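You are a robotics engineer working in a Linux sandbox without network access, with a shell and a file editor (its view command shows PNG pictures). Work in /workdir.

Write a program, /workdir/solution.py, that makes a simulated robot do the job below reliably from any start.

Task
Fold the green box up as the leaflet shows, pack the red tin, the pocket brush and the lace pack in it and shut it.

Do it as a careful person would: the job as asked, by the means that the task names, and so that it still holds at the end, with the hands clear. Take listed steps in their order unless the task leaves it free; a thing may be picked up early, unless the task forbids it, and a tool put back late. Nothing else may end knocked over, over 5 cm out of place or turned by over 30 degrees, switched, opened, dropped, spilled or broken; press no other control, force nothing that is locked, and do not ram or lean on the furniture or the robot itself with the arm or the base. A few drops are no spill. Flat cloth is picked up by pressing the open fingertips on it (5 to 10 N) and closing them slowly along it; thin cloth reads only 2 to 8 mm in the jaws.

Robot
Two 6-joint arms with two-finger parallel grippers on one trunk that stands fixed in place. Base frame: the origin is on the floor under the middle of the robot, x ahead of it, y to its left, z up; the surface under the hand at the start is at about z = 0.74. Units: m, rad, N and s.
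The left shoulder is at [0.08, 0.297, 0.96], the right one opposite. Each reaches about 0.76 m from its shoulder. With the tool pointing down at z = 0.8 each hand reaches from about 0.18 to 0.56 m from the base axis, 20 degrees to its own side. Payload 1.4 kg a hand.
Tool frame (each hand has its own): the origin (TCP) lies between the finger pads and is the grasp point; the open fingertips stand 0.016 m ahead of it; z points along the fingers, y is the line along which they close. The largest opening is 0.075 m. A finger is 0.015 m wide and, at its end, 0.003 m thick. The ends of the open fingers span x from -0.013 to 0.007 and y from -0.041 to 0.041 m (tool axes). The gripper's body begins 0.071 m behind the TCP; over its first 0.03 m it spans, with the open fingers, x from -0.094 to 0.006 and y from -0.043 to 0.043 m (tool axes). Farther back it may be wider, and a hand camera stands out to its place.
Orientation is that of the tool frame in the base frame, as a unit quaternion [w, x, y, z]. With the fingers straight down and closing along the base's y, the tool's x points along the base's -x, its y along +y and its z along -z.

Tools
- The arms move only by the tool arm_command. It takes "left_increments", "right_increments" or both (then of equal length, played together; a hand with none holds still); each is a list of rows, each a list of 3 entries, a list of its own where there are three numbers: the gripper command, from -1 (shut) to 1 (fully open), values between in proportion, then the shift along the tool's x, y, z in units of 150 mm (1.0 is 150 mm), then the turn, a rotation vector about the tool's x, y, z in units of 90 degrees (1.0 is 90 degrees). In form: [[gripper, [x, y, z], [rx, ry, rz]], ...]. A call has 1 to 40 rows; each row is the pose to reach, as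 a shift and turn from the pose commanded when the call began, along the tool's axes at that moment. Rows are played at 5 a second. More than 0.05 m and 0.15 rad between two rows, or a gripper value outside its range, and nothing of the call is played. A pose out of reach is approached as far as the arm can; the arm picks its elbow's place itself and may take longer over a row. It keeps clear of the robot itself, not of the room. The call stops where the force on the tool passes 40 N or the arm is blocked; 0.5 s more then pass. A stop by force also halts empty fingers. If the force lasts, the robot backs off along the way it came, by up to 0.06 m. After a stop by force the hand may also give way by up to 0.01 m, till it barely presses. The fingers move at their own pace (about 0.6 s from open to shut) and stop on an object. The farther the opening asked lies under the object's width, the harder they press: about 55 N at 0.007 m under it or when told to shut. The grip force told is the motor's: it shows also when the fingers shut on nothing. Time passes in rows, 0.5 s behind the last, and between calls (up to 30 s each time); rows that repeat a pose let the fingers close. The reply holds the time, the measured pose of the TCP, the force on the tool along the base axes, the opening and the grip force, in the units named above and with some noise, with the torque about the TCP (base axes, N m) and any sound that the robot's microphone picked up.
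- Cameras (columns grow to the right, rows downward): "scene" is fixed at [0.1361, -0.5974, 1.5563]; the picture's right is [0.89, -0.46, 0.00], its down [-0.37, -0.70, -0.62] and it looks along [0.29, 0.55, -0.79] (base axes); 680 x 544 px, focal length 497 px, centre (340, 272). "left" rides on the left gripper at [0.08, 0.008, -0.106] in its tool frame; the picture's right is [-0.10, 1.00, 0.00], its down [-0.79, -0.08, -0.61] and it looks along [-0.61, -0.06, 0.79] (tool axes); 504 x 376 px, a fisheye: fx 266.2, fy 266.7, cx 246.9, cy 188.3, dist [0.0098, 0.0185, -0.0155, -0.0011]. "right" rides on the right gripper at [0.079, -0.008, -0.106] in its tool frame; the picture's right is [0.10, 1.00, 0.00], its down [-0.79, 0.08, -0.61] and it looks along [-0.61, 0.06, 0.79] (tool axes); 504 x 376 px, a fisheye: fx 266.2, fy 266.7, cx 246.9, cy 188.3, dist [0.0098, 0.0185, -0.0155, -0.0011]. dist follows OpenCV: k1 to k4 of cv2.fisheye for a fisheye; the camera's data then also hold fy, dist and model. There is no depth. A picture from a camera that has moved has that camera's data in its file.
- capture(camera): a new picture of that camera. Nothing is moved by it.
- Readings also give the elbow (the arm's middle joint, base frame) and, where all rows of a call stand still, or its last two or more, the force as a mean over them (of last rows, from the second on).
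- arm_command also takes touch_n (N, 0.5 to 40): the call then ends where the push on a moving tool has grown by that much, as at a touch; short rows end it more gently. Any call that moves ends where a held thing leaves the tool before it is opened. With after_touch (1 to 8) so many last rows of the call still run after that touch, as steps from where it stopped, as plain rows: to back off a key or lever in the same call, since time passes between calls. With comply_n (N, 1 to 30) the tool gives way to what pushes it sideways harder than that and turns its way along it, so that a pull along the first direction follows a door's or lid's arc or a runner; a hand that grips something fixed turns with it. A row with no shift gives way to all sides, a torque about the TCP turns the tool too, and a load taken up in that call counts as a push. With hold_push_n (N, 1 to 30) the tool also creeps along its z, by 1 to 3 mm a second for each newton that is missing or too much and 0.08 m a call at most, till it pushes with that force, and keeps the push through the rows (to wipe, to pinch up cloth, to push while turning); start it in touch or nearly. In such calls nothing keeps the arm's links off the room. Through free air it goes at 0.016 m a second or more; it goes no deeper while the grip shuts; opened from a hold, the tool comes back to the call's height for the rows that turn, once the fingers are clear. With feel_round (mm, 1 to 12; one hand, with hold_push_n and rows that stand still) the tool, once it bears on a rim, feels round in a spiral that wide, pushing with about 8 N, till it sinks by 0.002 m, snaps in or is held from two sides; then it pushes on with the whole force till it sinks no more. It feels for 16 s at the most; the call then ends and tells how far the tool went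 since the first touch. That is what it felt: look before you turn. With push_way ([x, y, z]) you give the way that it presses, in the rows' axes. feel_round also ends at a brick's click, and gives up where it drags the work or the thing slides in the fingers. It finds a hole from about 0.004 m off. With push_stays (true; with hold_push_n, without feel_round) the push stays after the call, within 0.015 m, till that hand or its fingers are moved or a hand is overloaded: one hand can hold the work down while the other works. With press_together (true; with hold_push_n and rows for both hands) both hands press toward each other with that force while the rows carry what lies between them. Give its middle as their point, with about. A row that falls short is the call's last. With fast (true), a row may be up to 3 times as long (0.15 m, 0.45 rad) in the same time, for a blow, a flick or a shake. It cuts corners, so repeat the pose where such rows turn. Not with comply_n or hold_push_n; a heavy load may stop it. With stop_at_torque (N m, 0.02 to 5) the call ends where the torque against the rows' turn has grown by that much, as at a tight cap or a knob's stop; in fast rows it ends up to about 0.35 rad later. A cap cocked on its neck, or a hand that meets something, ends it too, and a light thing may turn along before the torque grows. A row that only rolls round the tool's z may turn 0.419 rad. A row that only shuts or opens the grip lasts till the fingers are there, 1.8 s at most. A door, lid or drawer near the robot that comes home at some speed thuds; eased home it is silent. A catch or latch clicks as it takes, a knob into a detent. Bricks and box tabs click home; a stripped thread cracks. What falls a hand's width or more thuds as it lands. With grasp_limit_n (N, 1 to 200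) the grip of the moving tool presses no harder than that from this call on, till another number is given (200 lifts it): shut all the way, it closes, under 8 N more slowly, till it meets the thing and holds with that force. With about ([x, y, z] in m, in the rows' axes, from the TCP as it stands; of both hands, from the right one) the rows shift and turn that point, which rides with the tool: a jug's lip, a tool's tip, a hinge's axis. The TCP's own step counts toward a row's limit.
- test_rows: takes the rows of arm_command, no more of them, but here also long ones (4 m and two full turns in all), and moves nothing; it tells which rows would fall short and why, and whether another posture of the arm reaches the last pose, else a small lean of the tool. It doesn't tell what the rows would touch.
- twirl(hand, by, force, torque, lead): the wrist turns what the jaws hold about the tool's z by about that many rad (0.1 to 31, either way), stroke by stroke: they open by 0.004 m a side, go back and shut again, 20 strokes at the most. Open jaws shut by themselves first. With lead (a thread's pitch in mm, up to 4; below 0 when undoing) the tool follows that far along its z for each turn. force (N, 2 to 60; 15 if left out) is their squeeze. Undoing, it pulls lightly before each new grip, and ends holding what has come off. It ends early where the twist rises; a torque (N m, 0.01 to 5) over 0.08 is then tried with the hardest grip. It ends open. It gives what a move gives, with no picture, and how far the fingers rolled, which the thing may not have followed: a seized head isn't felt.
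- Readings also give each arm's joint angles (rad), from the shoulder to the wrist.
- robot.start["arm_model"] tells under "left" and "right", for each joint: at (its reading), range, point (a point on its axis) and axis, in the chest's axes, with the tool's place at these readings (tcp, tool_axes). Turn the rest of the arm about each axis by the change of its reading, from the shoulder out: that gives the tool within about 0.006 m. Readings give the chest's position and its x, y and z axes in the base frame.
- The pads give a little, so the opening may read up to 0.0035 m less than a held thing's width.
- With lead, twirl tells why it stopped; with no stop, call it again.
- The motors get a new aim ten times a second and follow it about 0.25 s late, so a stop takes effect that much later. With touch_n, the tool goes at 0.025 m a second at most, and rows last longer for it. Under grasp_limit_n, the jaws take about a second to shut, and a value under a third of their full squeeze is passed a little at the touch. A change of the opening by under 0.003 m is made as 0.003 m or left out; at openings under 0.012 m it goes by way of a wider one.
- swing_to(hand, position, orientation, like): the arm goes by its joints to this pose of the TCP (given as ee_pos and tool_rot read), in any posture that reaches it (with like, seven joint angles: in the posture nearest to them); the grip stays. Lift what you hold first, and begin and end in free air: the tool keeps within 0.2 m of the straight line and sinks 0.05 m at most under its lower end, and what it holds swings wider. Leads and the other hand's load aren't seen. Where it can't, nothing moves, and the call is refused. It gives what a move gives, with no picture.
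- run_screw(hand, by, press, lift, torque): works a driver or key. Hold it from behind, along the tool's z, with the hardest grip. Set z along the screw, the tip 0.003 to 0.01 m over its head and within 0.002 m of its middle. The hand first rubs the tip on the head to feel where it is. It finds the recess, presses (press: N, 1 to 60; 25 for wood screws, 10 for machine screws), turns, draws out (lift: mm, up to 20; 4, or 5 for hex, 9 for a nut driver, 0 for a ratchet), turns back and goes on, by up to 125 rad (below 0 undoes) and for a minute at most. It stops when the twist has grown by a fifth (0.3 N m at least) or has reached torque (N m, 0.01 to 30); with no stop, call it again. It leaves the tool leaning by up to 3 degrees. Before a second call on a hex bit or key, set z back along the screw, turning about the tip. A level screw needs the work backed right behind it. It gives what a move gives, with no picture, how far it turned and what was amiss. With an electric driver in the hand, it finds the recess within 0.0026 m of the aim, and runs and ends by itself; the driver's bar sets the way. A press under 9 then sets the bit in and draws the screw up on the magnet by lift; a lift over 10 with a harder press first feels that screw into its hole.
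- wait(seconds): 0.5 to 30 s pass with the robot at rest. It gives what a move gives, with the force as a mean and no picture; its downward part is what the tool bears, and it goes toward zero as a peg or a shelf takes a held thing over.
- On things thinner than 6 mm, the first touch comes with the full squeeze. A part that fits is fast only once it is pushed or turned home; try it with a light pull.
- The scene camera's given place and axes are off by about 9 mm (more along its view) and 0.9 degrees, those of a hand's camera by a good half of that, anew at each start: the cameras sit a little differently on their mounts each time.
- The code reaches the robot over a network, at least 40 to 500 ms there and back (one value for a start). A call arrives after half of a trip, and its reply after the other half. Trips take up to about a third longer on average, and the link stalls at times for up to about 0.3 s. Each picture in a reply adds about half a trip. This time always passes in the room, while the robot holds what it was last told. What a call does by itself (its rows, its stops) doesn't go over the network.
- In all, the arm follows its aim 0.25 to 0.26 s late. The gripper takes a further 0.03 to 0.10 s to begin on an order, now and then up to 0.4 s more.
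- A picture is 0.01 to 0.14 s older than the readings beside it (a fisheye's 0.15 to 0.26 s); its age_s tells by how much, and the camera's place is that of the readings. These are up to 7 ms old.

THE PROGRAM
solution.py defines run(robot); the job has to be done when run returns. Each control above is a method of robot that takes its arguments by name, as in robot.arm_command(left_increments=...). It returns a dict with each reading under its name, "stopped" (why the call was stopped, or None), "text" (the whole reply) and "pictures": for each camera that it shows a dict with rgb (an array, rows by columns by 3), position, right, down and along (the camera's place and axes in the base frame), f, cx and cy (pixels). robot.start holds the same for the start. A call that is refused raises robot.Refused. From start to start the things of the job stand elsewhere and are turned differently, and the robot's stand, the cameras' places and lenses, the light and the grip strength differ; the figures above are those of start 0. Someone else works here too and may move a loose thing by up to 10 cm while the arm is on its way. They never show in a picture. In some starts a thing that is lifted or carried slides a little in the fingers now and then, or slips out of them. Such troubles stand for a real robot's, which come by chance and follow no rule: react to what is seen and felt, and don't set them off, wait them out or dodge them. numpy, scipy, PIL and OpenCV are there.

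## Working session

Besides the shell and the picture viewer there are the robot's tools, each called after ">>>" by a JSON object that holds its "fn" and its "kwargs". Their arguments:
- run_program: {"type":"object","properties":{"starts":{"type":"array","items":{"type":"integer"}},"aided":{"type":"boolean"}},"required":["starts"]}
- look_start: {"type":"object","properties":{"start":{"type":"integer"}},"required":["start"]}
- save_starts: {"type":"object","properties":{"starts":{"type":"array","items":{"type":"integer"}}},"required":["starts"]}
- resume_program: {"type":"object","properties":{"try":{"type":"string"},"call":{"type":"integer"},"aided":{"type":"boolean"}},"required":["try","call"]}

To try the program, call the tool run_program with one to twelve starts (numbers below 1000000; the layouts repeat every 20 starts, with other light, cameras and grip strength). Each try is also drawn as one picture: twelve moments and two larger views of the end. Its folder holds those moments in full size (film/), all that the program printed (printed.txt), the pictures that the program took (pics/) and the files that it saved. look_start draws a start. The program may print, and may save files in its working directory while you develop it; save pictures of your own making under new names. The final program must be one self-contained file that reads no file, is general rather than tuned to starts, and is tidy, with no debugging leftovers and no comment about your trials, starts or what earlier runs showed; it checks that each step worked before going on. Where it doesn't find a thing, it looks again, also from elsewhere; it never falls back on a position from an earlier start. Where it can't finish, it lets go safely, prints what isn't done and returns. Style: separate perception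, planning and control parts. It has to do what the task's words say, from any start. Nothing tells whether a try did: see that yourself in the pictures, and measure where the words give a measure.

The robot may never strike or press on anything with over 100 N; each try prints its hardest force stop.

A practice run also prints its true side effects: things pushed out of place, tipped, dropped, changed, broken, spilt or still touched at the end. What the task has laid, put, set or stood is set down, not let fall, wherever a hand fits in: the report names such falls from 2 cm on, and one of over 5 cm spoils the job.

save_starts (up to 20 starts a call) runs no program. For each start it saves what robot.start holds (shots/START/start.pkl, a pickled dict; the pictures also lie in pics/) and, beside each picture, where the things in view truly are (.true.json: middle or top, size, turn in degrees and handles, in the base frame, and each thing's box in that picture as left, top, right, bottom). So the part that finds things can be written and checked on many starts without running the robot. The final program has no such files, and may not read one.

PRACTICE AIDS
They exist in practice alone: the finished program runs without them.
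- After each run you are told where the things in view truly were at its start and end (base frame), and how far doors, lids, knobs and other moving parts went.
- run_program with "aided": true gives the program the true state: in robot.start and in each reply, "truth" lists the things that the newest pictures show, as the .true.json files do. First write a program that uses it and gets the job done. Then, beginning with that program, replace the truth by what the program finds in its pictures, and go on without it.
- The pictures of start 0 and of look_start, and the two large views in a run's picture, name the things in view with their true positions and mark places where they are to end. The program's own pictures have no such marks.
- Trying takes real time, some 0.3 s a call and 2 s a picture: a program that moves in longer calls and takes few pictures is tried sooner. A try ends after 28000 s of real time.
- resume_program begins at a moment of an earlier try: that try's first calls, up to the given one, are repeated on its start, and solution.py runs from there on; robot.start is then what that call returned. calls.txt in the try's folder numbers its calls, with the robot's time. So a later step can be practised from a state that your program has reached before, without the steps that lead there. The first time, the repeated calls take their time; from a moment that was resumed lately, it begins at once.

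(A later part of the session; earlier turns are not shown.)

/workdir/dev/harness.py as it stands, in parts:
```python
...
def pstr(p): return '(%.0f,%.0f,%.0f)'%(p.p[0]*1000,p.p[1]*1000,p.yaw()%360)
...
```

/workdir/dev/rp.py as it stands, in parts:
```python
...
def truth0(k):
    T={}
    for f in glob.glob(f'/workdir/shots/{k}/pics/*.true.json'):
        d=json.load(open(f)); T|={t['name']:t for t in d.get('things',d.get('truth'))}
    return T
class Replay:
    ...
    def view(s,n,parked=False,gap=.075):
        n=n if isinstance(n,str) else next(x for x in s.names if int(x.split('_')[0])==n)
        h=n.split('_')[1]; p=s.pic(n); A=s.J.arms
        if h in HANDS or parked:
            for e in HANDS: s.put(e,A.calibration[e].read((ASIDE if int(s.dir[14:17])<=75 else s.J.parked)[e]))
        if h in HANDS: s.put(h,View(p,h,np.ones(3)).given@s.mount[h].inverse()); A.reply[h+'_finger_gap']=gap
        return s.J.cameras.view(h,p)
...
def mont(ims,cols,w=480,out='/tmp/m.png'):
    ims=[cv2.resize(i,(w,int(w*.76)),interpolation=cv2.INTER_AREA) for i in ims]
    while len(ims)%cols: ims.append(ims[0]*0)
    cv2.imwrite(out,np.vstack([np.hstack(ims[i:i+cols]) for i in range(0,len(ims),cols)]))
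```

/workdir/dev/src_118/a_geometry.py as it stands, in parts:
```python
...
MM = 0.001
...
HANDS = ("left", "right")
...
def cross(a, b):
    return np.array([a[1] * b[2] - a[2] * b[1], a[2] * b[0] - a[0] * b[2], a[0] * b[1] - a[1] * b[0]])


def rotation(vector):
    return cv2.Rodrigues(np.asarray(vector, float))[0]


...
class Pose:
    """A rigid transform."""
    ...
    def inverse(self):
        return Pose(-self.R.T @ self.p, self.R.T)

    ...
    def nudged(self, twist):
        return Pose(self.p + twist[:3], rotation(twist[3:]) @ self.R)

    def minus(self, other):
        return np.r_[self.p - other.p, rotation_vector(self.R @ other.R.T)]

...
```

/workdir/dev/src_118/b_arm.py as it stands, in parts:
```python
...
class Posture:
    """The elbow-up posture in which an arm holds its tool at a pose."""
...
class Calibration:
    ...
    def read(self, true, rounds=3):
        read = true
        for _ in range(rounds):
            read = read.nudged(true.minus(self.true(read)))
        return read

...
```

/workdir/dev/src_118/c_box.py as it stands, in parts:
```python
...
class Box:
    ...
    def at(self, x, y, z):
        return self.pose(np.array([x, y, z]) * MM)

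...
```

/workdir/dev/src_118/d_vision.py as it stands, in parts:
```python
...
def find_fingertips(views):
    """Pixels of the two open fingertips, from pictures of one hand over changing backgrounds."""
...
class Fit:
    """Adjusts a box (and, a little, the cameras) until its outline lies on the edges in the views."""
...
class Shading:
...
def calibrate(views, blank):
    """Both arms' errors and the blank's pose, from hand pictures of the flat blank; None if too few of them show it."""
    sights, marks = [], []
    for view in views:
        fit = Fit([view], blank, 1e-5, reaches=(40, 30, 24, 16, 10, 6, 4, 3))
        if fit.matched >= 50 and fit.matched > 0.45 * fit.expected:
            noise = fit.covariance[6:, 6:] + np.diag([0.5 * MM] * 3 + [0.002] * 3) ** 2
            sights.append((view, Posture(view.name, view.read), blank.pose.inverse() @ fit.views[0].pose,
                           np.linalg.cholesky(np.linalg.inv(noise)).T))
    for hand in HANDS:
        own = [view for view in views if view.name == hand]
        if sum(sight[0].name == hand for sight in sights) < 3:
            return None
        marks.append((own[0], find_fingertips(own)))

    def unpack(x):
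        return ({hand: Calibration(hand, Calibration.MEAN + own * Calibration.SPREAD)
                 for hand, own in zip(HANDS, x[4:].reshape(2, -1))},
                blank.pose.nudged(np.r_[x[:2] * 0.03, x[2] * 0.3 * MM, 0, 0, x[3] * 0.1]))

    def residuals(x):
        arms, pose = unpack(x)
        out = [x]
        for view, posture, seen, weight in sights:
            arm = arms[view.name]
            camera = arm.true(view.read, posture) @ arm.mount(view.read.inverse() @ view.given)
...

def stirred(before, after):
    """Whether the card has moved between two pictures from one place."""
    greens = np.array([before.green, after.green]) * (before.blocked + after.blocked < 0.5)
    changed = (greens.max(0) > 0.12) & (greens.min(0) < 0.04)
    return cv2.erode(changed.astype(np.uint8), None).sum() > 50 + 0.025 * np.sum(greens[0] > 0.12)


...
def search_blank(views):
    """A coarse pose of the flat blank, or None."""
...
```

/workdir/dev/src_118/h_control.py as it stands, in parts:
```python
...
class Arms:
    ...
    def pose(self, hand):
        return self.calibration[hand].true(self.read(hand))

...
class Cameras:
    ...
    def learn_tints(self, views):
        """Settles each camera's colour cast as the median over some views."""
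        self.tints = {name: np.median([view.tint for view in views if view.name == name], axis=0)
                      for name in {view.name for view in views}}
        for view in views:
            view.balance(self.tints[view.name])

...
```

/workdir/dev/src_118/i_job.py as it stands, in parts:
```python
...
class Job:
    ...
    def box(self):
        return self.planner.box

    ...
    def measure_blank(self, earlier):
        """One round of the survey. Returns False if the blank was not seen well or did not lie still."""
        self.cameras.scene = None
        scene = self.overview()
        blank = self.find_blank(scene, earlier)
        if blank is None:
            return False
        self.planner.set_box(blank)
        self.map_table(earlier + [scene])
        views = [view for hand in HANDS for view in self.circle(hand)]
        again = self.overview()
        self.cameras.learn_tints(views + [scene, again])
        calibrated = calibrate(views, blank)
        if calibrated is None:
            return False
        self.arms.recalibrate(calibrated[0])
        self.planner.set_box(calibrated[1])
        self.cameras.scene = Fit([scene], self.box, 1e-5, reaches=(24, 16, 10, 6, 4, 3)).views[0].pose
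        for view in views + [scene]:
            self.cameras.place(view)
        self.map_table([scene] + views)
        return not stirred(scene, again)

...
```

```bash
cd /workdir && cat > dev/v1.py <<'E'
exec(open('/workdir/dev/rp.py').read())
R=Replay(sys.argv[1]); J=R.J; sc=[i for i,n in enumerate(R.names) if 'scene' in n]
scene=R.view(R.names[sc[0]],True); blank=search_blank([scene]) or search_blank([scene]+R.first); print(pstr(blank.pose))
views=[R.view(n) for n in R.names[sc[0]+1:sc[1]]]
for v in views: print(v.name,v.tint.round(3))
J.cameras.learn_tints(views+[scene]); print(J.cameras.tints); ims=[]
for v in views:
    f=Fit([v],blank,1e-5,reaches=(40,30,24,16,10,6,4,3)); g=v.green[v.green>.05]
    print(v.name,f.matched,f.expected,np.percentile(g,[10,50,90]).round(3))
    ims+=[v.rgb[...,::-1],cv2.applyColorMap(np.clip(v.green*1000+20,0,255).astype(np.uint8),cv2.COLORMAP_JET)]
mont(ims,6,320)
E
python3 dev/v1.py 118_start254
```

```text
(402,-144,176)
left [1. 1. 1.]
left [1. 1. 1.]
left [1. 1. 1.]
left [1. 1. 1.]
left [1. 1. 1.]
left [1. 1. 1.]
right [1. 1. 1.]
right [1. 1. 1.]
right [1. 1. 1.]
right [1. 1. 1.]
right [1. 1. 1.]
right [1. 1. 1.]
{'scene': array([1., 1., 1.], dtype=float32), 'left': array([1., 1., 1.], dtype=float32), 'right': array([1., 1., 1.], dtype=float32)}
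left 188 188 [0.1 0.2 0.2]
left 47 102 [0.1 0.2 0.2]
left 46 162 [0.1 0.2 0.3]
left 170 192 [0.2 0.2 0.2]
left 38 164 [0.2 0.2 0.2]
left 57 141 [0.1 0.2 0.2]
right 136 136 [0.1 0.2 0.3]
right 44 153 [0.1 0.2 0.3]
right 139 140 [0.1 0.2 0.3]
right 96 98 [0.2 0.2 0.3]
right 38 119 [0.1 0.2 0.2]
right 125 126 [0.1 0.2 0.3]
```

View /tmp/m.png

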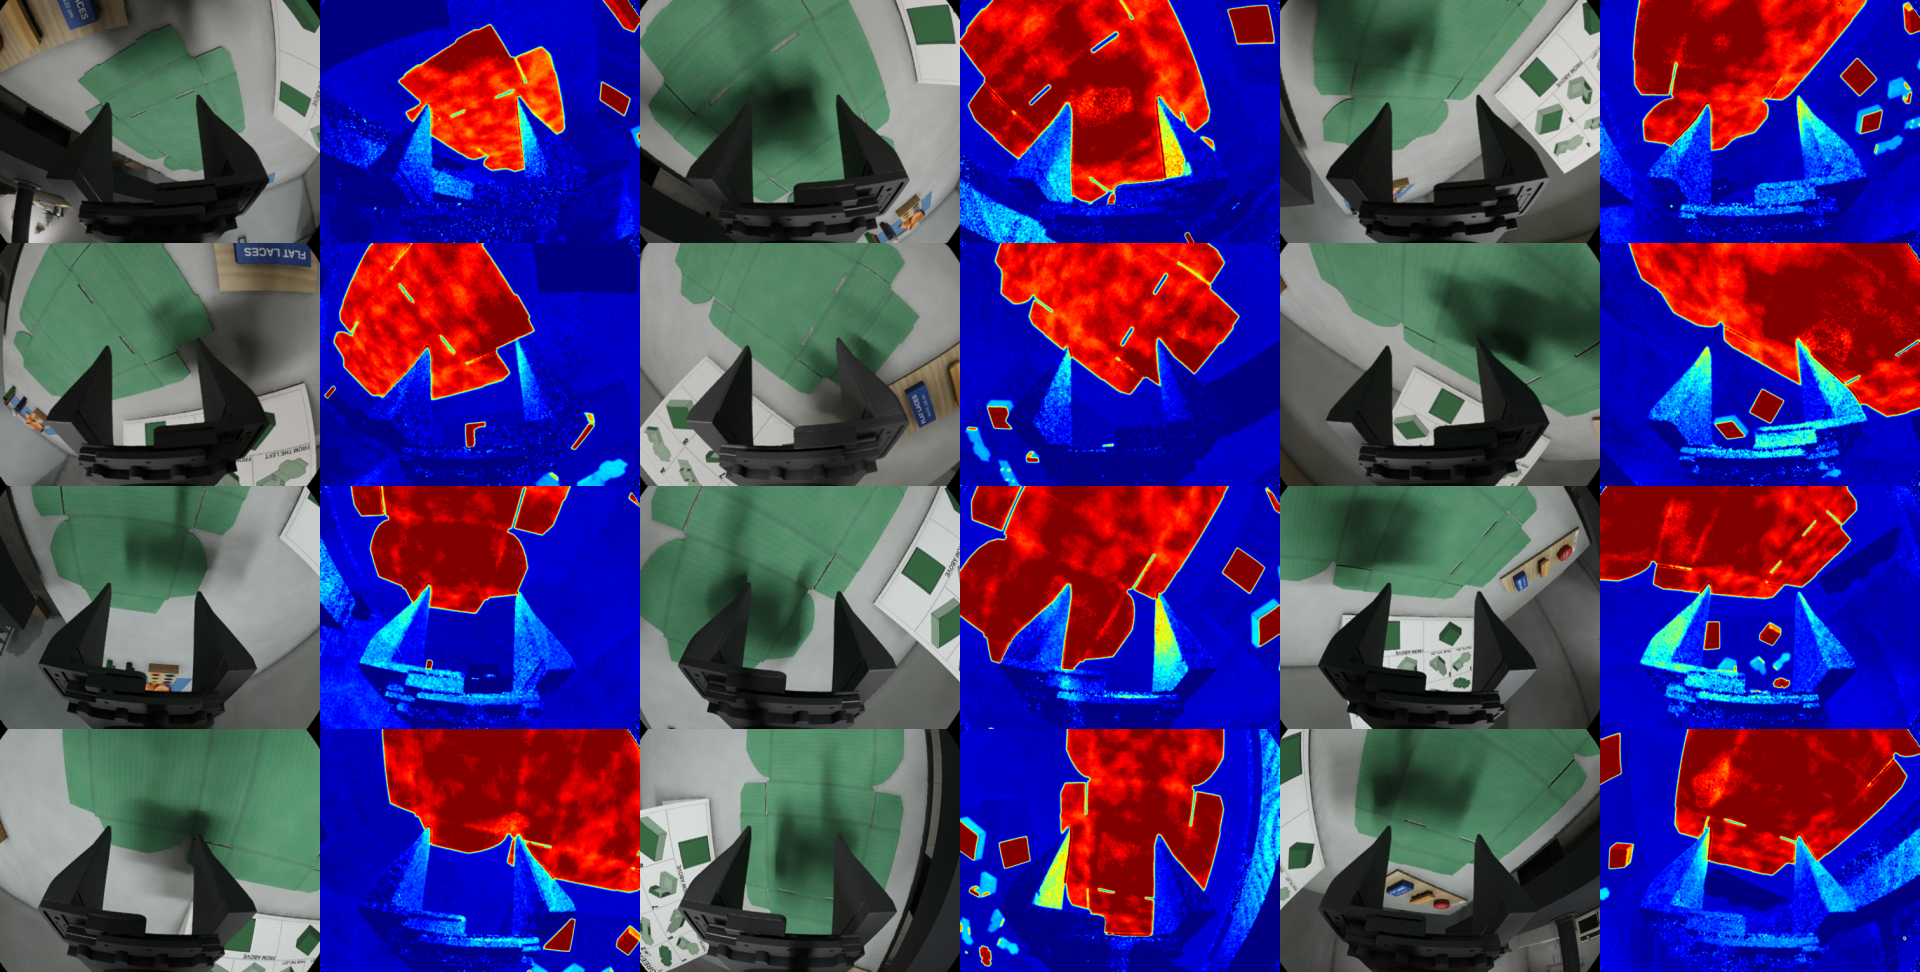

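```bash
cd /workdir && ls shots | tr '\n' ' '; ls -d runs/* | sed 's/runs\///' | awk -F_ '$1>=76' | tr '\n' ' '; nproc; grep -n "def nudged" -A6 src/a_geometry.py; grep -n "def shifted" -A3 src/a_geometry.py
```

```text
0 1 10 11 12 13 14 15 16 17 18 19 2 242 254 3 4 40 41 46 5 50 53 54 57 58 6 7 8 9 078_start142 078_start143 078_start144 078_start150 078_start57 078_start58 079_start142 080_start142 081_start142 082_start142 083_start57 084_start142 085_start57 086_start142 087_start142 088_start161 088_start162 088_start165 088_start167 088_start168 088_start169 088_start171 088_start172 088_start175 088_start176 088_start179 089_start172 090_start169 091_start179 092_start179 093_start179 094_start172 095_start168 096_start168 097_start167 098_start180 098_start182 098_start186 098_start187 098_start189 098_start192 098_start193 098_start194 098_start196 098_start197 098_start198 098_start199 099_start201 099_start203 099_start204 099_start205 099_start206 099_start208 099_start210 099_start211 099_start212 099_start215 099_start218 099_start219 100_start219 100_start239 101_start219 102_start219 103_start219 104_start219 105_start219 106_start219 107_start219 108_start219 109_start219 110_start219 111_start219 112_start219 113_start219 114_start219 115_start219 116_start219 117_start219 118_start240 118_start242 118_start243 118_start246 118_start247 118_start249 118_start250 118_start253 118_start254 118_start256 118_start257 118_start259 2
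106:    def nudged(self, twist):
107-        return Pose(self.p + twist[:3], rotation(twist[3:]) @ self.R)
108-
109-    def minus(self, other):
110-        return np.r_[self.p - other.p, rotation_vector(self.R @ other.R.T)]
111-
112-    def apart(self, other, lever=0.15):
103:    def shifted(self, shift):
104-        return Pose(self.p + shift, self.R)
105-
106-    def nudged(self, twist):
```

>>> {"fn": "save_starts", "kwargs": {"starts": [240,247,249,253,256,257,259,246,250,243,201,203,204,205,208,210,211,215,206,219]}}

```text
shots/240: start.pkl, pics/000_scene.true.json, pics/000_right.true.json, pics/000_left.true.json
shots/247: start.pkl, pics/000_scene.true.json, pics/000_right.true.json, pics/000_left.true.json
shots/249: start.pkl, pics/000_scene.true.json, pics/000_right.true.json, pics/000_left.true.json
shots/253: start.pkl, pics/000_scene.true.json, pics/000_right.true.json, pics/000_left.true.json
shots/256: start.pkl, pics/000_scene.true.json, pics/000_right.true.json, pics/000_left.true.json
shots/257: start.pkl, pics/000_scene.true.json, pics/000_right.true.json, pics/000_left.true.json
shots/259: start.pkl, pics/000_scene.true.json, pics/000_right.true.json, pics/000_left.true.json
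shots/246: start.pkl, pics/000_scene.true.json, pics/000_right.true.json, pics/000_left.true.json
shots/250: start.pkl, pics/000_scene.true.json, pics/000_right.true.json, pics/000_left.true.json
shots/243: start.pkl, pics/000_scene.true.json, pics/000_right.true.json, pics/000_left.true.json
shots/201: start.pkl, pics/000_scene.true.json, pics/000_right.true.json, pics/000_left.true.json
shots/203: start.pkl, pics/000_scene.true.json, pics/000_right.true.json, pics/000_left.true.json
shots/204: start.pkl, pics/000_scene.true.json, pics/000_right.true.json, pics/000_left.true.json
shots/205: start.pkl, pics/000_scene.true.json, pics/000_right.true.json, pics/000_left.true.json
shots/208: start.pkl, pics/000_scene.true.json, pics/000_right.true.json, pics/000_left.true.json
shots/210: start.pkl, pics/000_scene.true.json, pics/000_right.true.json, pics/000_left.true.json
shots/211: start.pkl, pics/000_scene.true.json, pics/000_right.true.json, pics/000_left.true.json
shots/215: start.pkl, pics/000_scene.true.json, pics/000_right.true.json, pics/000_left.true.json
shots/206: start.pkl, pics/000_scene.true.json, pics/000_right.true.json, pics/000_left.true.json
shots/219: start.pkl, pics/000_scene.true.json, pics/000_right.true.json, pics/000_left.true.json
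```

```bash
cd /workdir && cat > dev/v2.py <<'E'
exec(open('/workdir/dev/rp.py').read())
for run in sorted(os.path.basename(d) for d in glob.glob('/workdir/runs/099*')+glob.glob('/workdir/runs/118*')):
    k=int(run.split('start')[1])
    if not os.path.exists(f'/workdir/shots/{k}'): continue
    R=Replay(run); J=R.J; sc=[i for i,n in enumerate(R.names) if 'scene' in n]
    scene=R.view(R.names[sc[0]],True); blank=search_blank([scene]) or search_blank([scene]+R.first)
    views=[R.view(n) for n in R.names[sc[0]+1:sc[1]]]; J.cameras.learn_tints(views+[scene])
    t=np.array(truth0(k)['green box']['middle']); out=[]
    def ok(v,b):
        f=Fit([v],b,1e-5,reaches=(40,30,24,16,10,6,4,3)); return '%d'%min(9,f.matched/max(1,f.expected)*10)
    for h in HANDS:
        own=[v for v in views if v.name==h]; b=search_blank(own)
        out+=[h[0],''.join(ok(v,blank) for v in own),((b.pose.p-t)[:2]*1000).round(),''.join(ok(v,b) for v in own)]
    print(k,((blank.pose.p-t)[:2]*1000).round(),*out,flush=True)
E
time python3 dev/v2.py
```

```text
Traceback (most recent call last):
  File "/workdir/dev/v2.py", line 8, in <module>
    t=np.array(truth0(k)['green box']['middle']); out=[]
               ~~~~~~~~~~~~~~~~~~~~~~^^^^^^^^^^
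KeyError: 'middle'

real	0m1.205s
user	0m1.265s
sys	0m0.072s
```

```bash
cd /workdir && head -c 500 shots/254/pics/000_scene.true.json
```

```text
{"time_s": 0.0, "things": [{"name": "green box", "centre": [0.362, -0.159, 0.741], "size": [0.183, 0.163, 0.003], "yaw": 175.0, "tilt": 0, "foot_top_z": [0.74, 0.743], "box": [377, 247, 451, 327]}, {"name": "red tin", "centre": [0.261, 0.217, 0.757], "size": [0.054, 0.054, 0.018], "yaw": -117.0, "tilt": 0, "foot_top_z": [0.748, 0.766], "box": [258, 208, 279, 228]}, {"name": "green box inside", "top": [0.362, -0.161, 0.743], "size": [0.156, 0.126], "yaw": 175.0}, {"name": "pocket brush", "centre"
```

```bash
cd /workdir && sed -i "s/\['middle'\]/['centre']/" dev/v2.py && time python3 dev/v2.py
```

```text
201 [-8. -5.] l 978999 [-14.  25.] 988999 r 999899 [4. 7.] 999899
203 [ 9. -2.] l 999999 [-3. -8.] 999999 r 999999 [-27. -38.] 969999
204 [11. 12.] l 979999 [ 5. 18.] 979999 r 999989 [-13. -18.] 999989
205 [9. 0.] l 999999 [-3.  6.] 999999 r 999999 [ 15. -12.] 999999
206 [-10.  12.] l 999999 [14. -6.] 999999 r 999999 [14.  6.] 999999
208 [-21. -15.] l 989999 [ 15. -27.] 989999 r 999999 [-3. -3.] 999999
210 [-15. -18.] l 88799 [  9. -12.] 88799 r 899977 [-3.  6.] 899877
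211 [ 9. 11.] l 979999 [ -3. -19.] 979999 r 989999 [-27.  -7.] 989999
215 [17.  0.] l 979999 [ 17. -24.] 989999 r 999999 [11. -6.] 999999
219 [ 17. -13.] l 999999 [ -7. -43.] 999999 r 999989 [ -7. -13.] 999989
240 [-13.  -9.] l 999999 [  5. -21.] 999999 r 999999 [-19.  -3.] 999999
242 [-12.   7.] l 988999 [6. 1.] 988999 r 899989 [ 6. -5.] 899989
243 [-3. 11.] l 999999 [-3. -7.] 999999 r 999899 [-27. -25.] 899899
246 [2. 0.] l 999999 [20. -6.] 999999 r 989999 [8. 0.] 989999
247 [-9.  9.] l 999999 [ 3. -9.] 999999 r 999999 [21. 21.] 999999
249 [-1. -5.] l 888898 [-7.  7.] 888898 r 779867 [-7.  1.] 779867
250 [9. 6.] l 999699 [  9. -18.] 999699 r 888878 [-3.  6.] 888878
253 [13. 10.] l 999999 [ 7. -8.] 999999 r 999999 [-5. 10.] 999999
254 [40. 15.] l 942824 [  4. -21.] 999999 r 929939 [-8. -9.] 999999
256 [11. 21.] l 999899 [-13.   9.] 999899 r 999999 [-13.  -3.] 999999
257 [  4. -15.] l 968897 [-104.  -87.] 212333 r 999988 [-8.  9.] 999988
259 [ 5. 17.] l 999699 [-13. -19.] 999699 r 999988 [ -7. -19.] 999988
real	0m57.572s
user	0m57.227s
sys	0m0.200s
```

```bash
cd /workdir && python3 - <<'E'
p='src/d_vision.py'; s=open(p).read()
a=s.index("    sights, marks = [], []\n"); b=s.index("    def unpack(x):")
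s=s[:a]+'''    sights, marks = [], []
    for hand in HANDS:
        own = [view for view in views if view.name == hand]
        guesses = [guess for guess in (blank, search_blank(own)) if guess]
        for view in own:
            fit = max((Fit([view], guess, 1e-5, reaches=(40, 30, 24, 16, 10, 6, 4, 3)) for guess in guesses),
                      key=lambda found: found.matched)
            if fit.matched >= 50 and fit.share > 0.45:
                noise = fit.covariance[6:, 6:] + np.diag([0.5 * MM] * 3 + [0.002] * 3) ** 2
                sights.append((view, Posture(hand, view.read), fit.box.pose.inverse() @ fit.views[0].pose,
                               np.linalg.cholesky(np.linalg.inv(noise)).T))
        if sum(sight[0].name == hand for sight in sights) < 3:
            return None
        marks.append((own[0], find_fingertips(own)))

'''+s[b:]
s=s.replace('''def stirred(before, after):''','''def locate_camera(view, seeming, blank):
    """The true pose of a camera to which the blank, by the camera's given pose, seemed to lie a little elsewhere."""
    rays = [box.at(0, 70, 0) - view.pose.p for box in (seeming, blank)]
    aimed = copy.copy(view)
    aimed.pose = view.pose.nudged(np.r_[0, 0, 0, cross(*rays) / (rays[0] @ rays[1])])
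    fits = [Fit([guess], blank, 1e-5, reaches=(24, 16, 10, 6, 4, 3)) for guess in (view, aimed)]
    return max(fits, key=lambda found: found.matched).views[0].pose


def stirred(before, after):''')
open(p,'w').write(s)
p='src/i_job.py'; s=open(p).read()
s=s.replace("Fit([scene], self.box, 1e-5, reaches=(24, 16, 10, 6, 4, 3)).views[0].pose","locate_camera(scene, blank, self.box)")
open(p,'w').write(s)
E
cat > dev/v3.py <<'E'
exec(open('/workdir/dev/rp.py').read())
old={}; exec(''.join(open(f).read() for f in sorted(glob.glob('/workdir/dev/src_118/*.py'))),old)
rng=np.random.default_rng(0)
for run in sorted(os.path.basename(d) for d in glob.glob('/workdir/runs/099*')+glob.glob('/workdir/runs/118*')):
    k=int(run.split('start')[1])
    if not os.path.exists(f'/workdir/shots/{k}'): continue
    R=Replay(run); J=R.J; sc=[i for i,n in enumerate(R.names) if 'scene' in n]
    scene=R.view(R.names[sc[0]],True); blank=search_blank([scene]) or search_blank([scene]+R.first)
    views=[R.view(n) for n in R.names[sc[0]+1:sc[1]]]; J.cameras.learn_tints(views+[scene])
    t=np.array(truth0(k)['green box']['centre']); c=calibrate(views,blank); o=old['calibrate'](views,blank)
    cam=locate_camera(scene,blank,c[1]); s2=copy.copy(scene); s2.pose=cam; f=Fit([s2],c[1],1e-5,reaches=(4,3)); f0=Fit([scene],c[1],1e-5,reaches=(24,16,10,6,4,3))
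    # stress: the scene camera 3.5 degrees off
    w=rng.normal(size=3); w*=math.radians(3.5)/np.linalg.norm(w); s3=copy.copy(scene); s3.pose=Pose(scene.pose.p,rotation(w)@cam.R); b3=search_blank([s3]); c3=calibrate(views,b3)
    cam3=locate_camera(s3,b3,c3[1]) if c3 else None
    print(k,'err',((c[1].pose.p-t)[:2]*1000).round(),'old',o and ((o[1].pose.p-t)[:2]*1000).round(),'scene %.2f %d (plain %.2f)'%(f.share,f.matched,f0.share),(cam.minus(scene.given)*([1000]*3+[57.3]*3)).round(1),'| stress',((b3.pose.p-t)[:2]*1000).round(),c3 and ((c3[1].pose.p-t)[:2]*1000).round(),c3 and (cam3.minus(cam)[:3]*1000).round(),flush=True)
E
time python3 dev/v3.py
```

```text
201 err [ -4. -10.] old [-4. -9.] scene 0.93 217 (plain 0.93) [-8.3 -8.8  5.6  0.4 -0.3 -1. ] | stress [-8. 25.] [ -4. -10.] [-0. -0. -0.]
203 err [ 7. 19.] old [ 7. 19.] scene 1.00 284 (plain 1.00) [27.7  4.1 -7.9  0.2  0.3  2.7] | stress [15. 52.] [ 7. 19.] [-1. -0. -0.]
204 err [12.  3.] old [12.  3.] scene 0.90 253 (plain 0.90) [18.5  9.2 -8.5 -1.   0.1  1.5] | stress [-25.  36.] [11.  3.] [ 0.  0. -0.]
205 err [-11.  -9.] old [-11.  -9.] scene 0.99 273 (plain 0.99) [-18.2  21.1 -14.2  -0.1   0.4  -0.9] | stress [  27. -108.] [-11.  -9.] [ 0. -0.  0.]
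206 err [-13.  -0.] old [-14.   0.] scene 1.00 181 (plain 1.00) [-10.1  15.2  -1.8  -0.1   0.4  -1. ] | stress [  -4. -126.] [-13.  -0.] [ 0. -0.  0.]
208 err [-7.  7.] old [-7.  7.] scene 1.00 283 (plain 1.00) [ 20.2  19.2 -13.4   0.4  -0.3   0.9] | stress [  9. -51.] [-6.  7.] [ 0. -0. -0.]
210 err [-5. -2.] old [-5. -2.] scene 0.90 200 (plain 0.90) [ 3.3  6.4  3.5 -0.1 -0.9  0.8] | stress [-45. -12.] [-5. -2.] [-0.  0.  0.]
211 err [12. 18.] old [12. 18.] scene 1.00 273 (plain 1.00) [-10.  -13.9  -0.8  -0.2   0.6   1.8] | stress [ 63. 149.] [12. 18.] [-0. -0.  0.]
215 err [-13.  -3.] old [-13.  -2.] scene 0.94 261 (plain 0.94) [-2.7 -0.6 -9.3  0.2  0.6  1.1] | stress [29. 42.] [-13.  -3.] [ 0. -0.  0.]
219 err [ 3. 10.] old [ 3. 10.] scene 0.92 241 (plain 0.92) [32.   7.4 -3.1  0.5  1.2  2.6] | stress [-25. -43.] [ 3. 10.] [-0. -0. -0.]
240 err [ 2. 10.] old [ 2. 10.] scene 0.96 271 (plain 0.96) [ 37.4  21.8 -12.9   0.   -0.3   1.5] | stress [-31. -87.] [ 2. 10.] [-0. -0. -0.]
242 err [-9. -5.] old [-9. -4.] scene 0.97 193 (plain 0.97) [-16.5   2.8   6.   -0.3  -0.2  -1.7] | stress [-18.  49.] [-9. -4.] [0. 0. 0.]
243 err [ 8. 20.] old [ 8. 20.] scene 1.00 283 (plain 1.00) [42.2  0.5  4.4 -0.1  0.6  2. ] | stress [-63. -13.] [ 8. 20.] [ 0. -0.  0.]
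246 err [-14.  -0.] old [-14.  -0.] scene 0.99 282 (plain 0.99) [-21.6   1.8   7.4  -0.1  -0.2  -0.3] | stress [20. 54.] [-14.  -0.] [0. 0. 0.]
247 err [-20. -12.] old [-20. -12.] scene 1.00 277 (plain 1.00) [  7.  -13.6  -0.    0.   -0.1  -1.3] | stress [-63. 117.] [-20. -12.] [ 0.  0. -0.]
249 err [ 8. -0.] old [ 8. -0.] scene 0.93 199 (plain 0.93) [ 8.3 -3.8  3.6  0.3  0.1  0.3] | stress [-7. 13.] [ 8. -0.] [ 0. -0.  0.]
250 err [-6. -1.] old [-6. -1.] scene 0.96 213 (plain 0.96) [ 5.   8.8 -5.5 -0.7  0.5  0.4] | stress [-33.  42.] [-6. -1.] [-0.  0.  0.]
253 err [-5. -1.] old [-5. -1.] scene 1.00 280 (plain 1.00) [ -6.2 -10.4   1.2   0.2   1.    0.1] | stress [-29. -38.] [-5. -1.] [-0. -0.  0.]Traceback (most recent call last):
  File "/workdir/dev/v3.py", line 13, in <module>
    w=rng.normal(size=3); w*=math.radians(3.5)/np.linalg.norm(w); s3=copy.copy(scene); s3.pose=Pose(scene.pose.p,rotation(w)@cam.R); b3=search_blank([s3]); c3=calibrate(views,b3)
                                                                                                                                                               ~~~~~~~~~^^^^^^^^^^
  File "<string>", line 772, in calibrate
    return func(*args, **kwargs)
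    vector_fun = VectorFunction(
        fun_wrapped,
    ...<6 lines>...
        workers=workers
    )
    self._update_fun()
    ~~~~~~~~~~~~~~~~^^
    self.f = self.fun_wrapped(xp_copy(self.x))
             ~~~~~~~~~~~~~~~~^^^^^^^^^^^^^^^^^
    return np.atleast_1d(self.fun(x))
                         ~~~~~~~~^^^
    return self.f(x, *self.args, **self.kwargs)
           ~~~~~~^^^^^^^^^^^^^^^^^^^^^^^^^^^^^^
  File "<string>", line 761, in residuals
  File "<string>", line 758, in unpack
AttributeError: 'NoneType' object has no attribute 'pose'

real	2m30.292s
user	3m7.489s
sys	0m0.304s
```

```bash
cd /workdir && sed -n 355,470p src/i_job.py; sed -n 165,245p src/g_actions.py; grep -n "def pick\|def put\|def lay\|def grasp\|def rake" src/f_folds.py; sed -n '/^def pick/,$p' src/f_folds.py; cat dev/end.py
```

```text
        self.planner.set_box(self.box.folded(dict.fromkeys(self.locked, 90)))

    def crease_lid(self):
        self.move_to(LID_STATION)
        self.crease("flap", 62)
        for name in WINGS:
            self.crease(name, 88)

    def raise_back(self):
        self.turn_in(BACK_EARS, 79)
        self.work("lifting the lid", lambda: self.box.angles["back"] >= 11, lift_action, LID[:3] + BACK_EARS)
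        self.work("raising the back wall", lambda: self.box.angles["back"] >= 30, raise_action, LID[:3] + BACK_EARS)

    def pack(self):
        self.check_board()
        del self.planner.slabs["goods"]
        for name in GOODS:
            with contextlib.suppress(Failure):
                self.pack_item(name)
        for name in GOODS:
            if name not in self.planner.slabs or not self.packed(name):
                self.pack_item(name)

    def packed(self, name, slack=0.0):
        """Whether an item lies in the box, clear of where the wings and the flap go in."""
        pose, half = self.box.pose.inverse() @ self.planner.slabs[name].pose, GOODS[name][:2] / 2
        extent = half if name == "red tin" else abs(pose.R[:2, :2]) @ half
        wing = WINGS[int(pose.p[0] < 0)]
        room = np.clip(84 + polar(PANELS[wing].length, self.box.angles[wing])[0], 78, 83)
        return np.all(abs(pose.p[:2] - [0, 5 * MM]) + extent < np.array([room, 72]) * MM + slack)

    def make_way(self, name):
        """Slides the box to where an item can be both taken and put into it. Returns whether there is such a place."""
        for pose in itertools.islice(self.planner.places(self.station_pose()), 0, 1200, 8):
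            if plan_transfer(self.planner.with_box(Box(pose, self.box.angles)), name, 0.25)[1]:
                self.slide(pose)
                return True
        return False

    def pack_item(self, name):
        self.find(name)
        for _ in range(8):
            if self.packed(name):
                return
            worth, taking, grip = plan_transfer(self.planner, name, -0.3)
            if taking is None and self.packed(name, 15 * MM):
                return
            raking = worth < 0.15 and self.planner.plan(rake_action(self.planner.slabs, name), 0.05)
            if worth < 0.15 and not raking:
                if self.make_way(name):
                    continue
                raking = self.planner.plan(rake_action(self.planner.slabs, name, 20 * MM), 0.05)
            if not raking and not taking:
                raise Failure("the %s is out of reach" % name)
            self.transfer(name, raking or taking, None if raking else grip)
        if not self.packed(name):
            raise Failure("the %s does not get into the box" % name)

    def transfer(self, name, taking, grip):
        """Takes an item into the box, or without a grip only rakes it nearer, and looks where it then lies."""
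        hand = taking.hand
        self.park(other(hand))
        self.go(hand, taking.strokes[0].ways[0])
        shift = self.item_drift(hand, name)
        if shift:
            if self.planner.rate(hand, taking.strokes, taking.action.touched, shift=shift) < 0:
                return
            stopped = self.arms.play(hand, [stroke.moved(shift) for stroke in taking.strokes])
            if stopped or grip and not self.set_down(hand, name, grip):
                self.arms.let_go(hand)
        self.find(name)

    def set_down(self, hand, name, grip):
        """Sets a held item down in the box, or else back where it lay. Returns False on a slip or a stop."""
        origin = self.planner.slabs.pop(name).pose
        for _ in range(3):
            setting = self.arms.holding(hand) and self.planner.plan(put_action(self.box, name, hand, grip), -0.2)
            strokes = setting and self.approach(hand, setting.strokes, 0.04)
            if strokes or not setting:
                break
            self.observe(hand, LID[:3])
        if not self.arms.holding(hand):
            return False
        if not strokes:
            strokes = put(origin @ grip.inverse(), GOODS[name][1])
            self.go(hand, strokes[0].ways[0], 0.04)
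        self.planner.slabs[name] = Slab(strokes[1].ways[0].pose @ grip, GOODS[name])
        return not self.arms.play(hand, strokes)

    def shut(self):
        for name in GOODS:
            self.planner.slabs.pop(name, None)
        self.slips = 0
        self.work("shutting the lid", lambda: self.box.angles["lid"] + self.box.angles["back"] > 174,
                  lambda box: shut_action(box, self.slips), ["lid", "back", "flap"])


def run(robot):
    job = Job(robot)
    steps = [("finding the box", job.survey), ("sides up", job.raise_sides), ("ears in", job.turn_ears),
             ("front wall", job.roll_front), ("flap and wings", job.crease_lid), ("back wall", job.raise_back),
             ("packing", job.pack), ("shutting", job.shut)]
    for count, (_, step) in enumerate(steps):
        try:
            step()
        except (Failure, robot.Refused) as trouble:
            print("Stopped: %s. Not done: %s." % (trouble, ", ".join(name for name, _ in steps[count:])))
            break
    for hand in HANDS:
        try:
            job.park(hand)
        except (Failure, robot.Refused) as trouble:
            print("The %s hand could not be taken back: %s." % (hand, trouble))



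def drag_action(box, goal):
    shift = goal @ box.pose.inverse()
    walls = [(name, box.angles[name]) for name in handles(box)]
    outward = 24 if box.angles["front"] >= HOOKED else 12
    return Action("drag", [Option(penalty + abs(90 + lean - angle) / 150, carry, stance, angle, lean, shift)
                           for name, angle in walls for lean in both(0, 18) if -outward < 90 + lean - angle < 36
                           for penalty, stance in stances(box, name, (0, 180), both(0, 20, 35), both(0, 25))], SIDES)


def item_yaws(name):
    return range(0, 360, 30 if name == "red tin" else 180)


def other_goods(slabs, name):
    return [slabs[each] for each in GOODS if each != name and each in slabs]


def pick_action(slabs, name):
    """Where other goods lie close by, the jaws open less, and may nudge them."""
    def make(yaw, tilt, lean):
        R = spun[yaw].pose.R @ turn((1, 0, 0), lean) @ turn((0, 1, 0), tilt) @ DOWN
        return pick(spun[yaw], R, max(rooms[yaw] / 2 - 2, 5))

    def room(item):
        flanks = item.pose(np.array([(x * MM, y, 0) for x in both(8) for y in both(item.half[1])]))
        return np.clip(min([np.inf] + [slab.distance(flanks).min() / MM for slab in other_goods(slabs, name)]), 0, 30)

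    spun = {yaw: Slab(slabs[name].pose @ Pose(R=turn(UP, yaw)), 2 * slabs[name].half) for yaw in item_yaws(name)}
    rooms = {yaw: room(item) for yaw, item in spun.items()}
    return Action("pick", [Option(abs(tilt) / 150 + abs(lean) / 50 + (30 - rooms[yaw]) / 80, make, yaw, tilt, lean)
                           for yaw, tilt, lean in itertools.product(spun, both(0, 12, 24, 34), both(0, 8))],
                  [*GOODS, "board"])


def rake_action(slabs, name, least=0.0):
    """Draws an item into easy reach, or by `least` if it is there already, as far as the other goods leave room."""
    item, hand = slabs[name], nearer_hand(slabs[name].pose.p)
    inward = (ARM_BASE[hand] - item.pose.p) * [1, 1, 0]
    way = item.pose.R[:, 1] * np.sign(item.pose.R[:, 1] @ inward)
    way = way if way @ unit(inward) > 0.6 and name != "red tin" else unit(inward)
    room = [slab.distance(item.pose.p + way * item.half[1]) - 6 * MM for slab in other_goods(slabs, name)]
    distance = min([max(np.linalg.norm(inward) - EASY_REACH, least), *room])
    options = [Option(tilt / 150 + abs(spin) / 900, rake, item, way, distance, tilt, spin)
               for tilt, spin in itertools.product((10, 20, 28, 36, 44, 52), both(0, 90)) if distance > 18 * MM]
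    return Action("rake", options, [name, "board"], hands=[hand])


def put_action(box, name, hand, grip):
    """`grip` is the item's pose in the tool's frame. The flat goods lie on the robot's side, the tin beyond."""
    near, size = -np.sign(box.pose.R[0, 0]), GOODS[name]
    x, y = {"red tin": (-44, 8), "pocket brush": (30, 35), "lace pack": (28, -21)}[name]

    def make(yaw, dx, dy, lean):
        tipped = turn((1, 0, 0), lean)
        lift = CARD + size[2] / 2 + size[1] / 2 * abs(tipped[2, 1])
        pose = box.pose @ Pose(((x + dx) * near * MM, (y + dy) * MM, lift), turn(UP, yaw) @ tipped)
        return put(pose @ grip.inverse(), size[1])

    shifts = [(0, 0), (0, -16), (0, 16)] if name == "red tin" else [(0, 0), (-4, 3)]
    return Action("put", [Option(math.hypot(*shift) / 200 + abs(lean) / 60, make, yaw, *shift, lean)
                          for yaw, shift, lean in itertools.product(item_yaws(name), shifts, both(0, 8, 15))],
                  ["base", name], hands=[hand])


def plan_transfer(planner, name, least):
    """The worth of the best pair of a pick and a put for an item, the plan for that pick, and its grip."""
    item, best = planner.slabs[name], (least, None, None)
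    action = pick_action(planner.slabs, name)
    for option, hand in itertools.product(sorted(action.options, key=lambda option: option.penalty), HANDS):
        taking = planner.plan(Action("pick", [option], action.touched, hands=[hand]),
                              max(best[0] + option.penalty, 0.15))
        if taking:
            grip = taking.strokes[1].ways[0].pose.inverse() @ item.pose
            setting = planner.plan(put_action(planner.box, name, hand, grip), max(best[0], 0.05))
            if setting and setting.worth > best[0]:
                best = (min(taking.worth, setting.worth), taking, grip)
    return best


346:def pick(item, R, slack):
354:def put(pose, width):
361:def rake(item, way, distance, tilt, spin):
def pick(item, R, slack):
    around = Way(grip_on(item, R), min(2 * (item.half[1] + slack * MM), MAX_GAP))
    held = Way(around.pose, 2 * item.half[1]).pushing(-UP * 1.2)
    return [Stroke([around.backed(20).raised(30), around.backed(20), around, around.pushing(-UP * 1.2)], 8),
            Stroke([held] * 7, carrying=True, grasp_limit_n=GOODS_SQUEEZE),
            Stroke([held.raised(20), held.backed(20).raised(30)], carrying=True)]


def put(pose, width):
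    held, free = Way(pose, width), Way(pose, width + 10 * MM)
    return [Stroke([held.backed(40).raised(45), held.backed(20).raised(10), held.raised(8)], carrying=True),
            Stroke([held, held.pushing(-UP * 2)], 4, carrying=True), Stroke([free] * 4, grasp_limit_n=200),
            Stroke([free.backed(20), free.backed(40).raised(45)], 10)]


def rake(item, way, distance, tilt, spin):
    """Draws an item some way nearer with the fingertips hooked behind it."""
    R = axes_zx(-UP - way * math.tan(math.radians(tilt)), way) @ turn(UP, spin)
    corner, hook = (TIP_CORNERS[1], 0, 16) if spin == 0 else TIP, 8 * MM
    behind = abs(way @ item.pose.R[:, :2]) @ item.half[:2] + hook * math.tan(math.radians(tilt + (spin != 0) * 12))
    first, last = (place(R, item.pose.p + way * (along - behind) + UP * (item.half[2] - hook), 0, corner)
                   for along in (-8 * MM, distance))
    return [Stroke([first.raised(25).backed(15), first.raised(14), first], 8), Stroke([last], 6),
            Stroke([last.raised(14), last.raised(25).backed(15)], 8)]


"""for each run: the last picture with all goods in the open box, and the last two hand pictures"""
import sys,glob,cv2,os,numpy as np
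rows=[]
for r in sys.argv[1:]:
    fs=sorted([f for f in glob.glob(r+'/pics/*.png') if 'scene' not in f],key=lambda f:int(os.path.basename(f).split('_')[0]))
    def goods(f):
        b,g,rr=cv2.imread(f)[:230,110:400].astype(float).transpose(2,0,1)
        return min(((rr>1.8*g)&(rr>50)).sum(),((b>1.5*rr)&(b>1.25*g)&(b>35)).sum())
    best=[f for f in fs[-16:] if goods(f)>250] or fs[-6:-5]
    ims=[cv2.resize(cv2.imread(f)[:300,32:472],(330,225),interpolation=cv2.INTER_AREA) for f in (max(best[-3:],key=goods),fs[-2],fs[-1])]
    cv2.putText(ims[0],r.split('start')[1],(4,24),0,.8,(0,255,255),2); rows.append(np.hstack(ims))
if len(rows)%2: rows.append(rows[0]*0)
cv2.imwrite('/tmp/m.png',np.vstack([np.hstack(rows[i:i+2]) for i in range(0,len(rows),2)]))
```

```bash
cd /workdir && sed -i "s/b3=search_blank(\[s3\]);/b3=search_blank([s3]) or search_blank([s3]+R.first[1:]) or blank;/; s/if not os.path.exists(f'\/workdir\/shots\/{k}'): continue/if k<254: continue/" dev/v3.py && python3 dev/v3.py; python3 - <<'E'
import glob,os,cv2,numpy as np
fs=sorted(glob.glob('/workdir/runs/118_start242/pics/*.png'),key=lambda f:int(os.path.basename(f).split('_')[0]))
fs=[f for f in fs if 'scene' not in f][-16:]
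ims=[]
for f in fs:
    i=cv2.imread(f); cv2.putText(i,os.path.basename(f),(4,24),0,.8,(0,255,255),2); ims.append(i)
cv2.imwrite('/tmp/m.png',np.vstack([np.hstack(ims[i:i+4]) for i in range(0,16,4)]))
E
```

```text
254 err [-1.  6.] old None scene 0.97 189 (plain 0.97) [ 4.1 -2.1 -5.7 -0.2  0.9  0.6] | stress [-20.  87.] [-2.  6.] [-0. -0. -0.]
256 err [ 6. -2.] old [ 6. -2.] scene 1.00 284 (plain 1.00) [ 5.9 15.6 -3.8 -1.4 -0.1  0.4] | stress [17. 21.] [ 6. -2.] [ 0. -0. -0.]
257 err [  5. -10.] old [  5. -10.] scene 0.87 236 (plain 0.87) [-12.6  -3.2   8.4   0.2   1.3  -2.8] | stress [10. 51.] [ 5. -8.] [ 1.  1. -0.]
259 err [3. 9.] old [3. 9.] scene 0.97 210 (plain 0.97) [30.5  3.7 -1.  -0.8  0.2  1.5] | stress [-37. -43.] [3. 9.] [ 0. -0. -0.]
```

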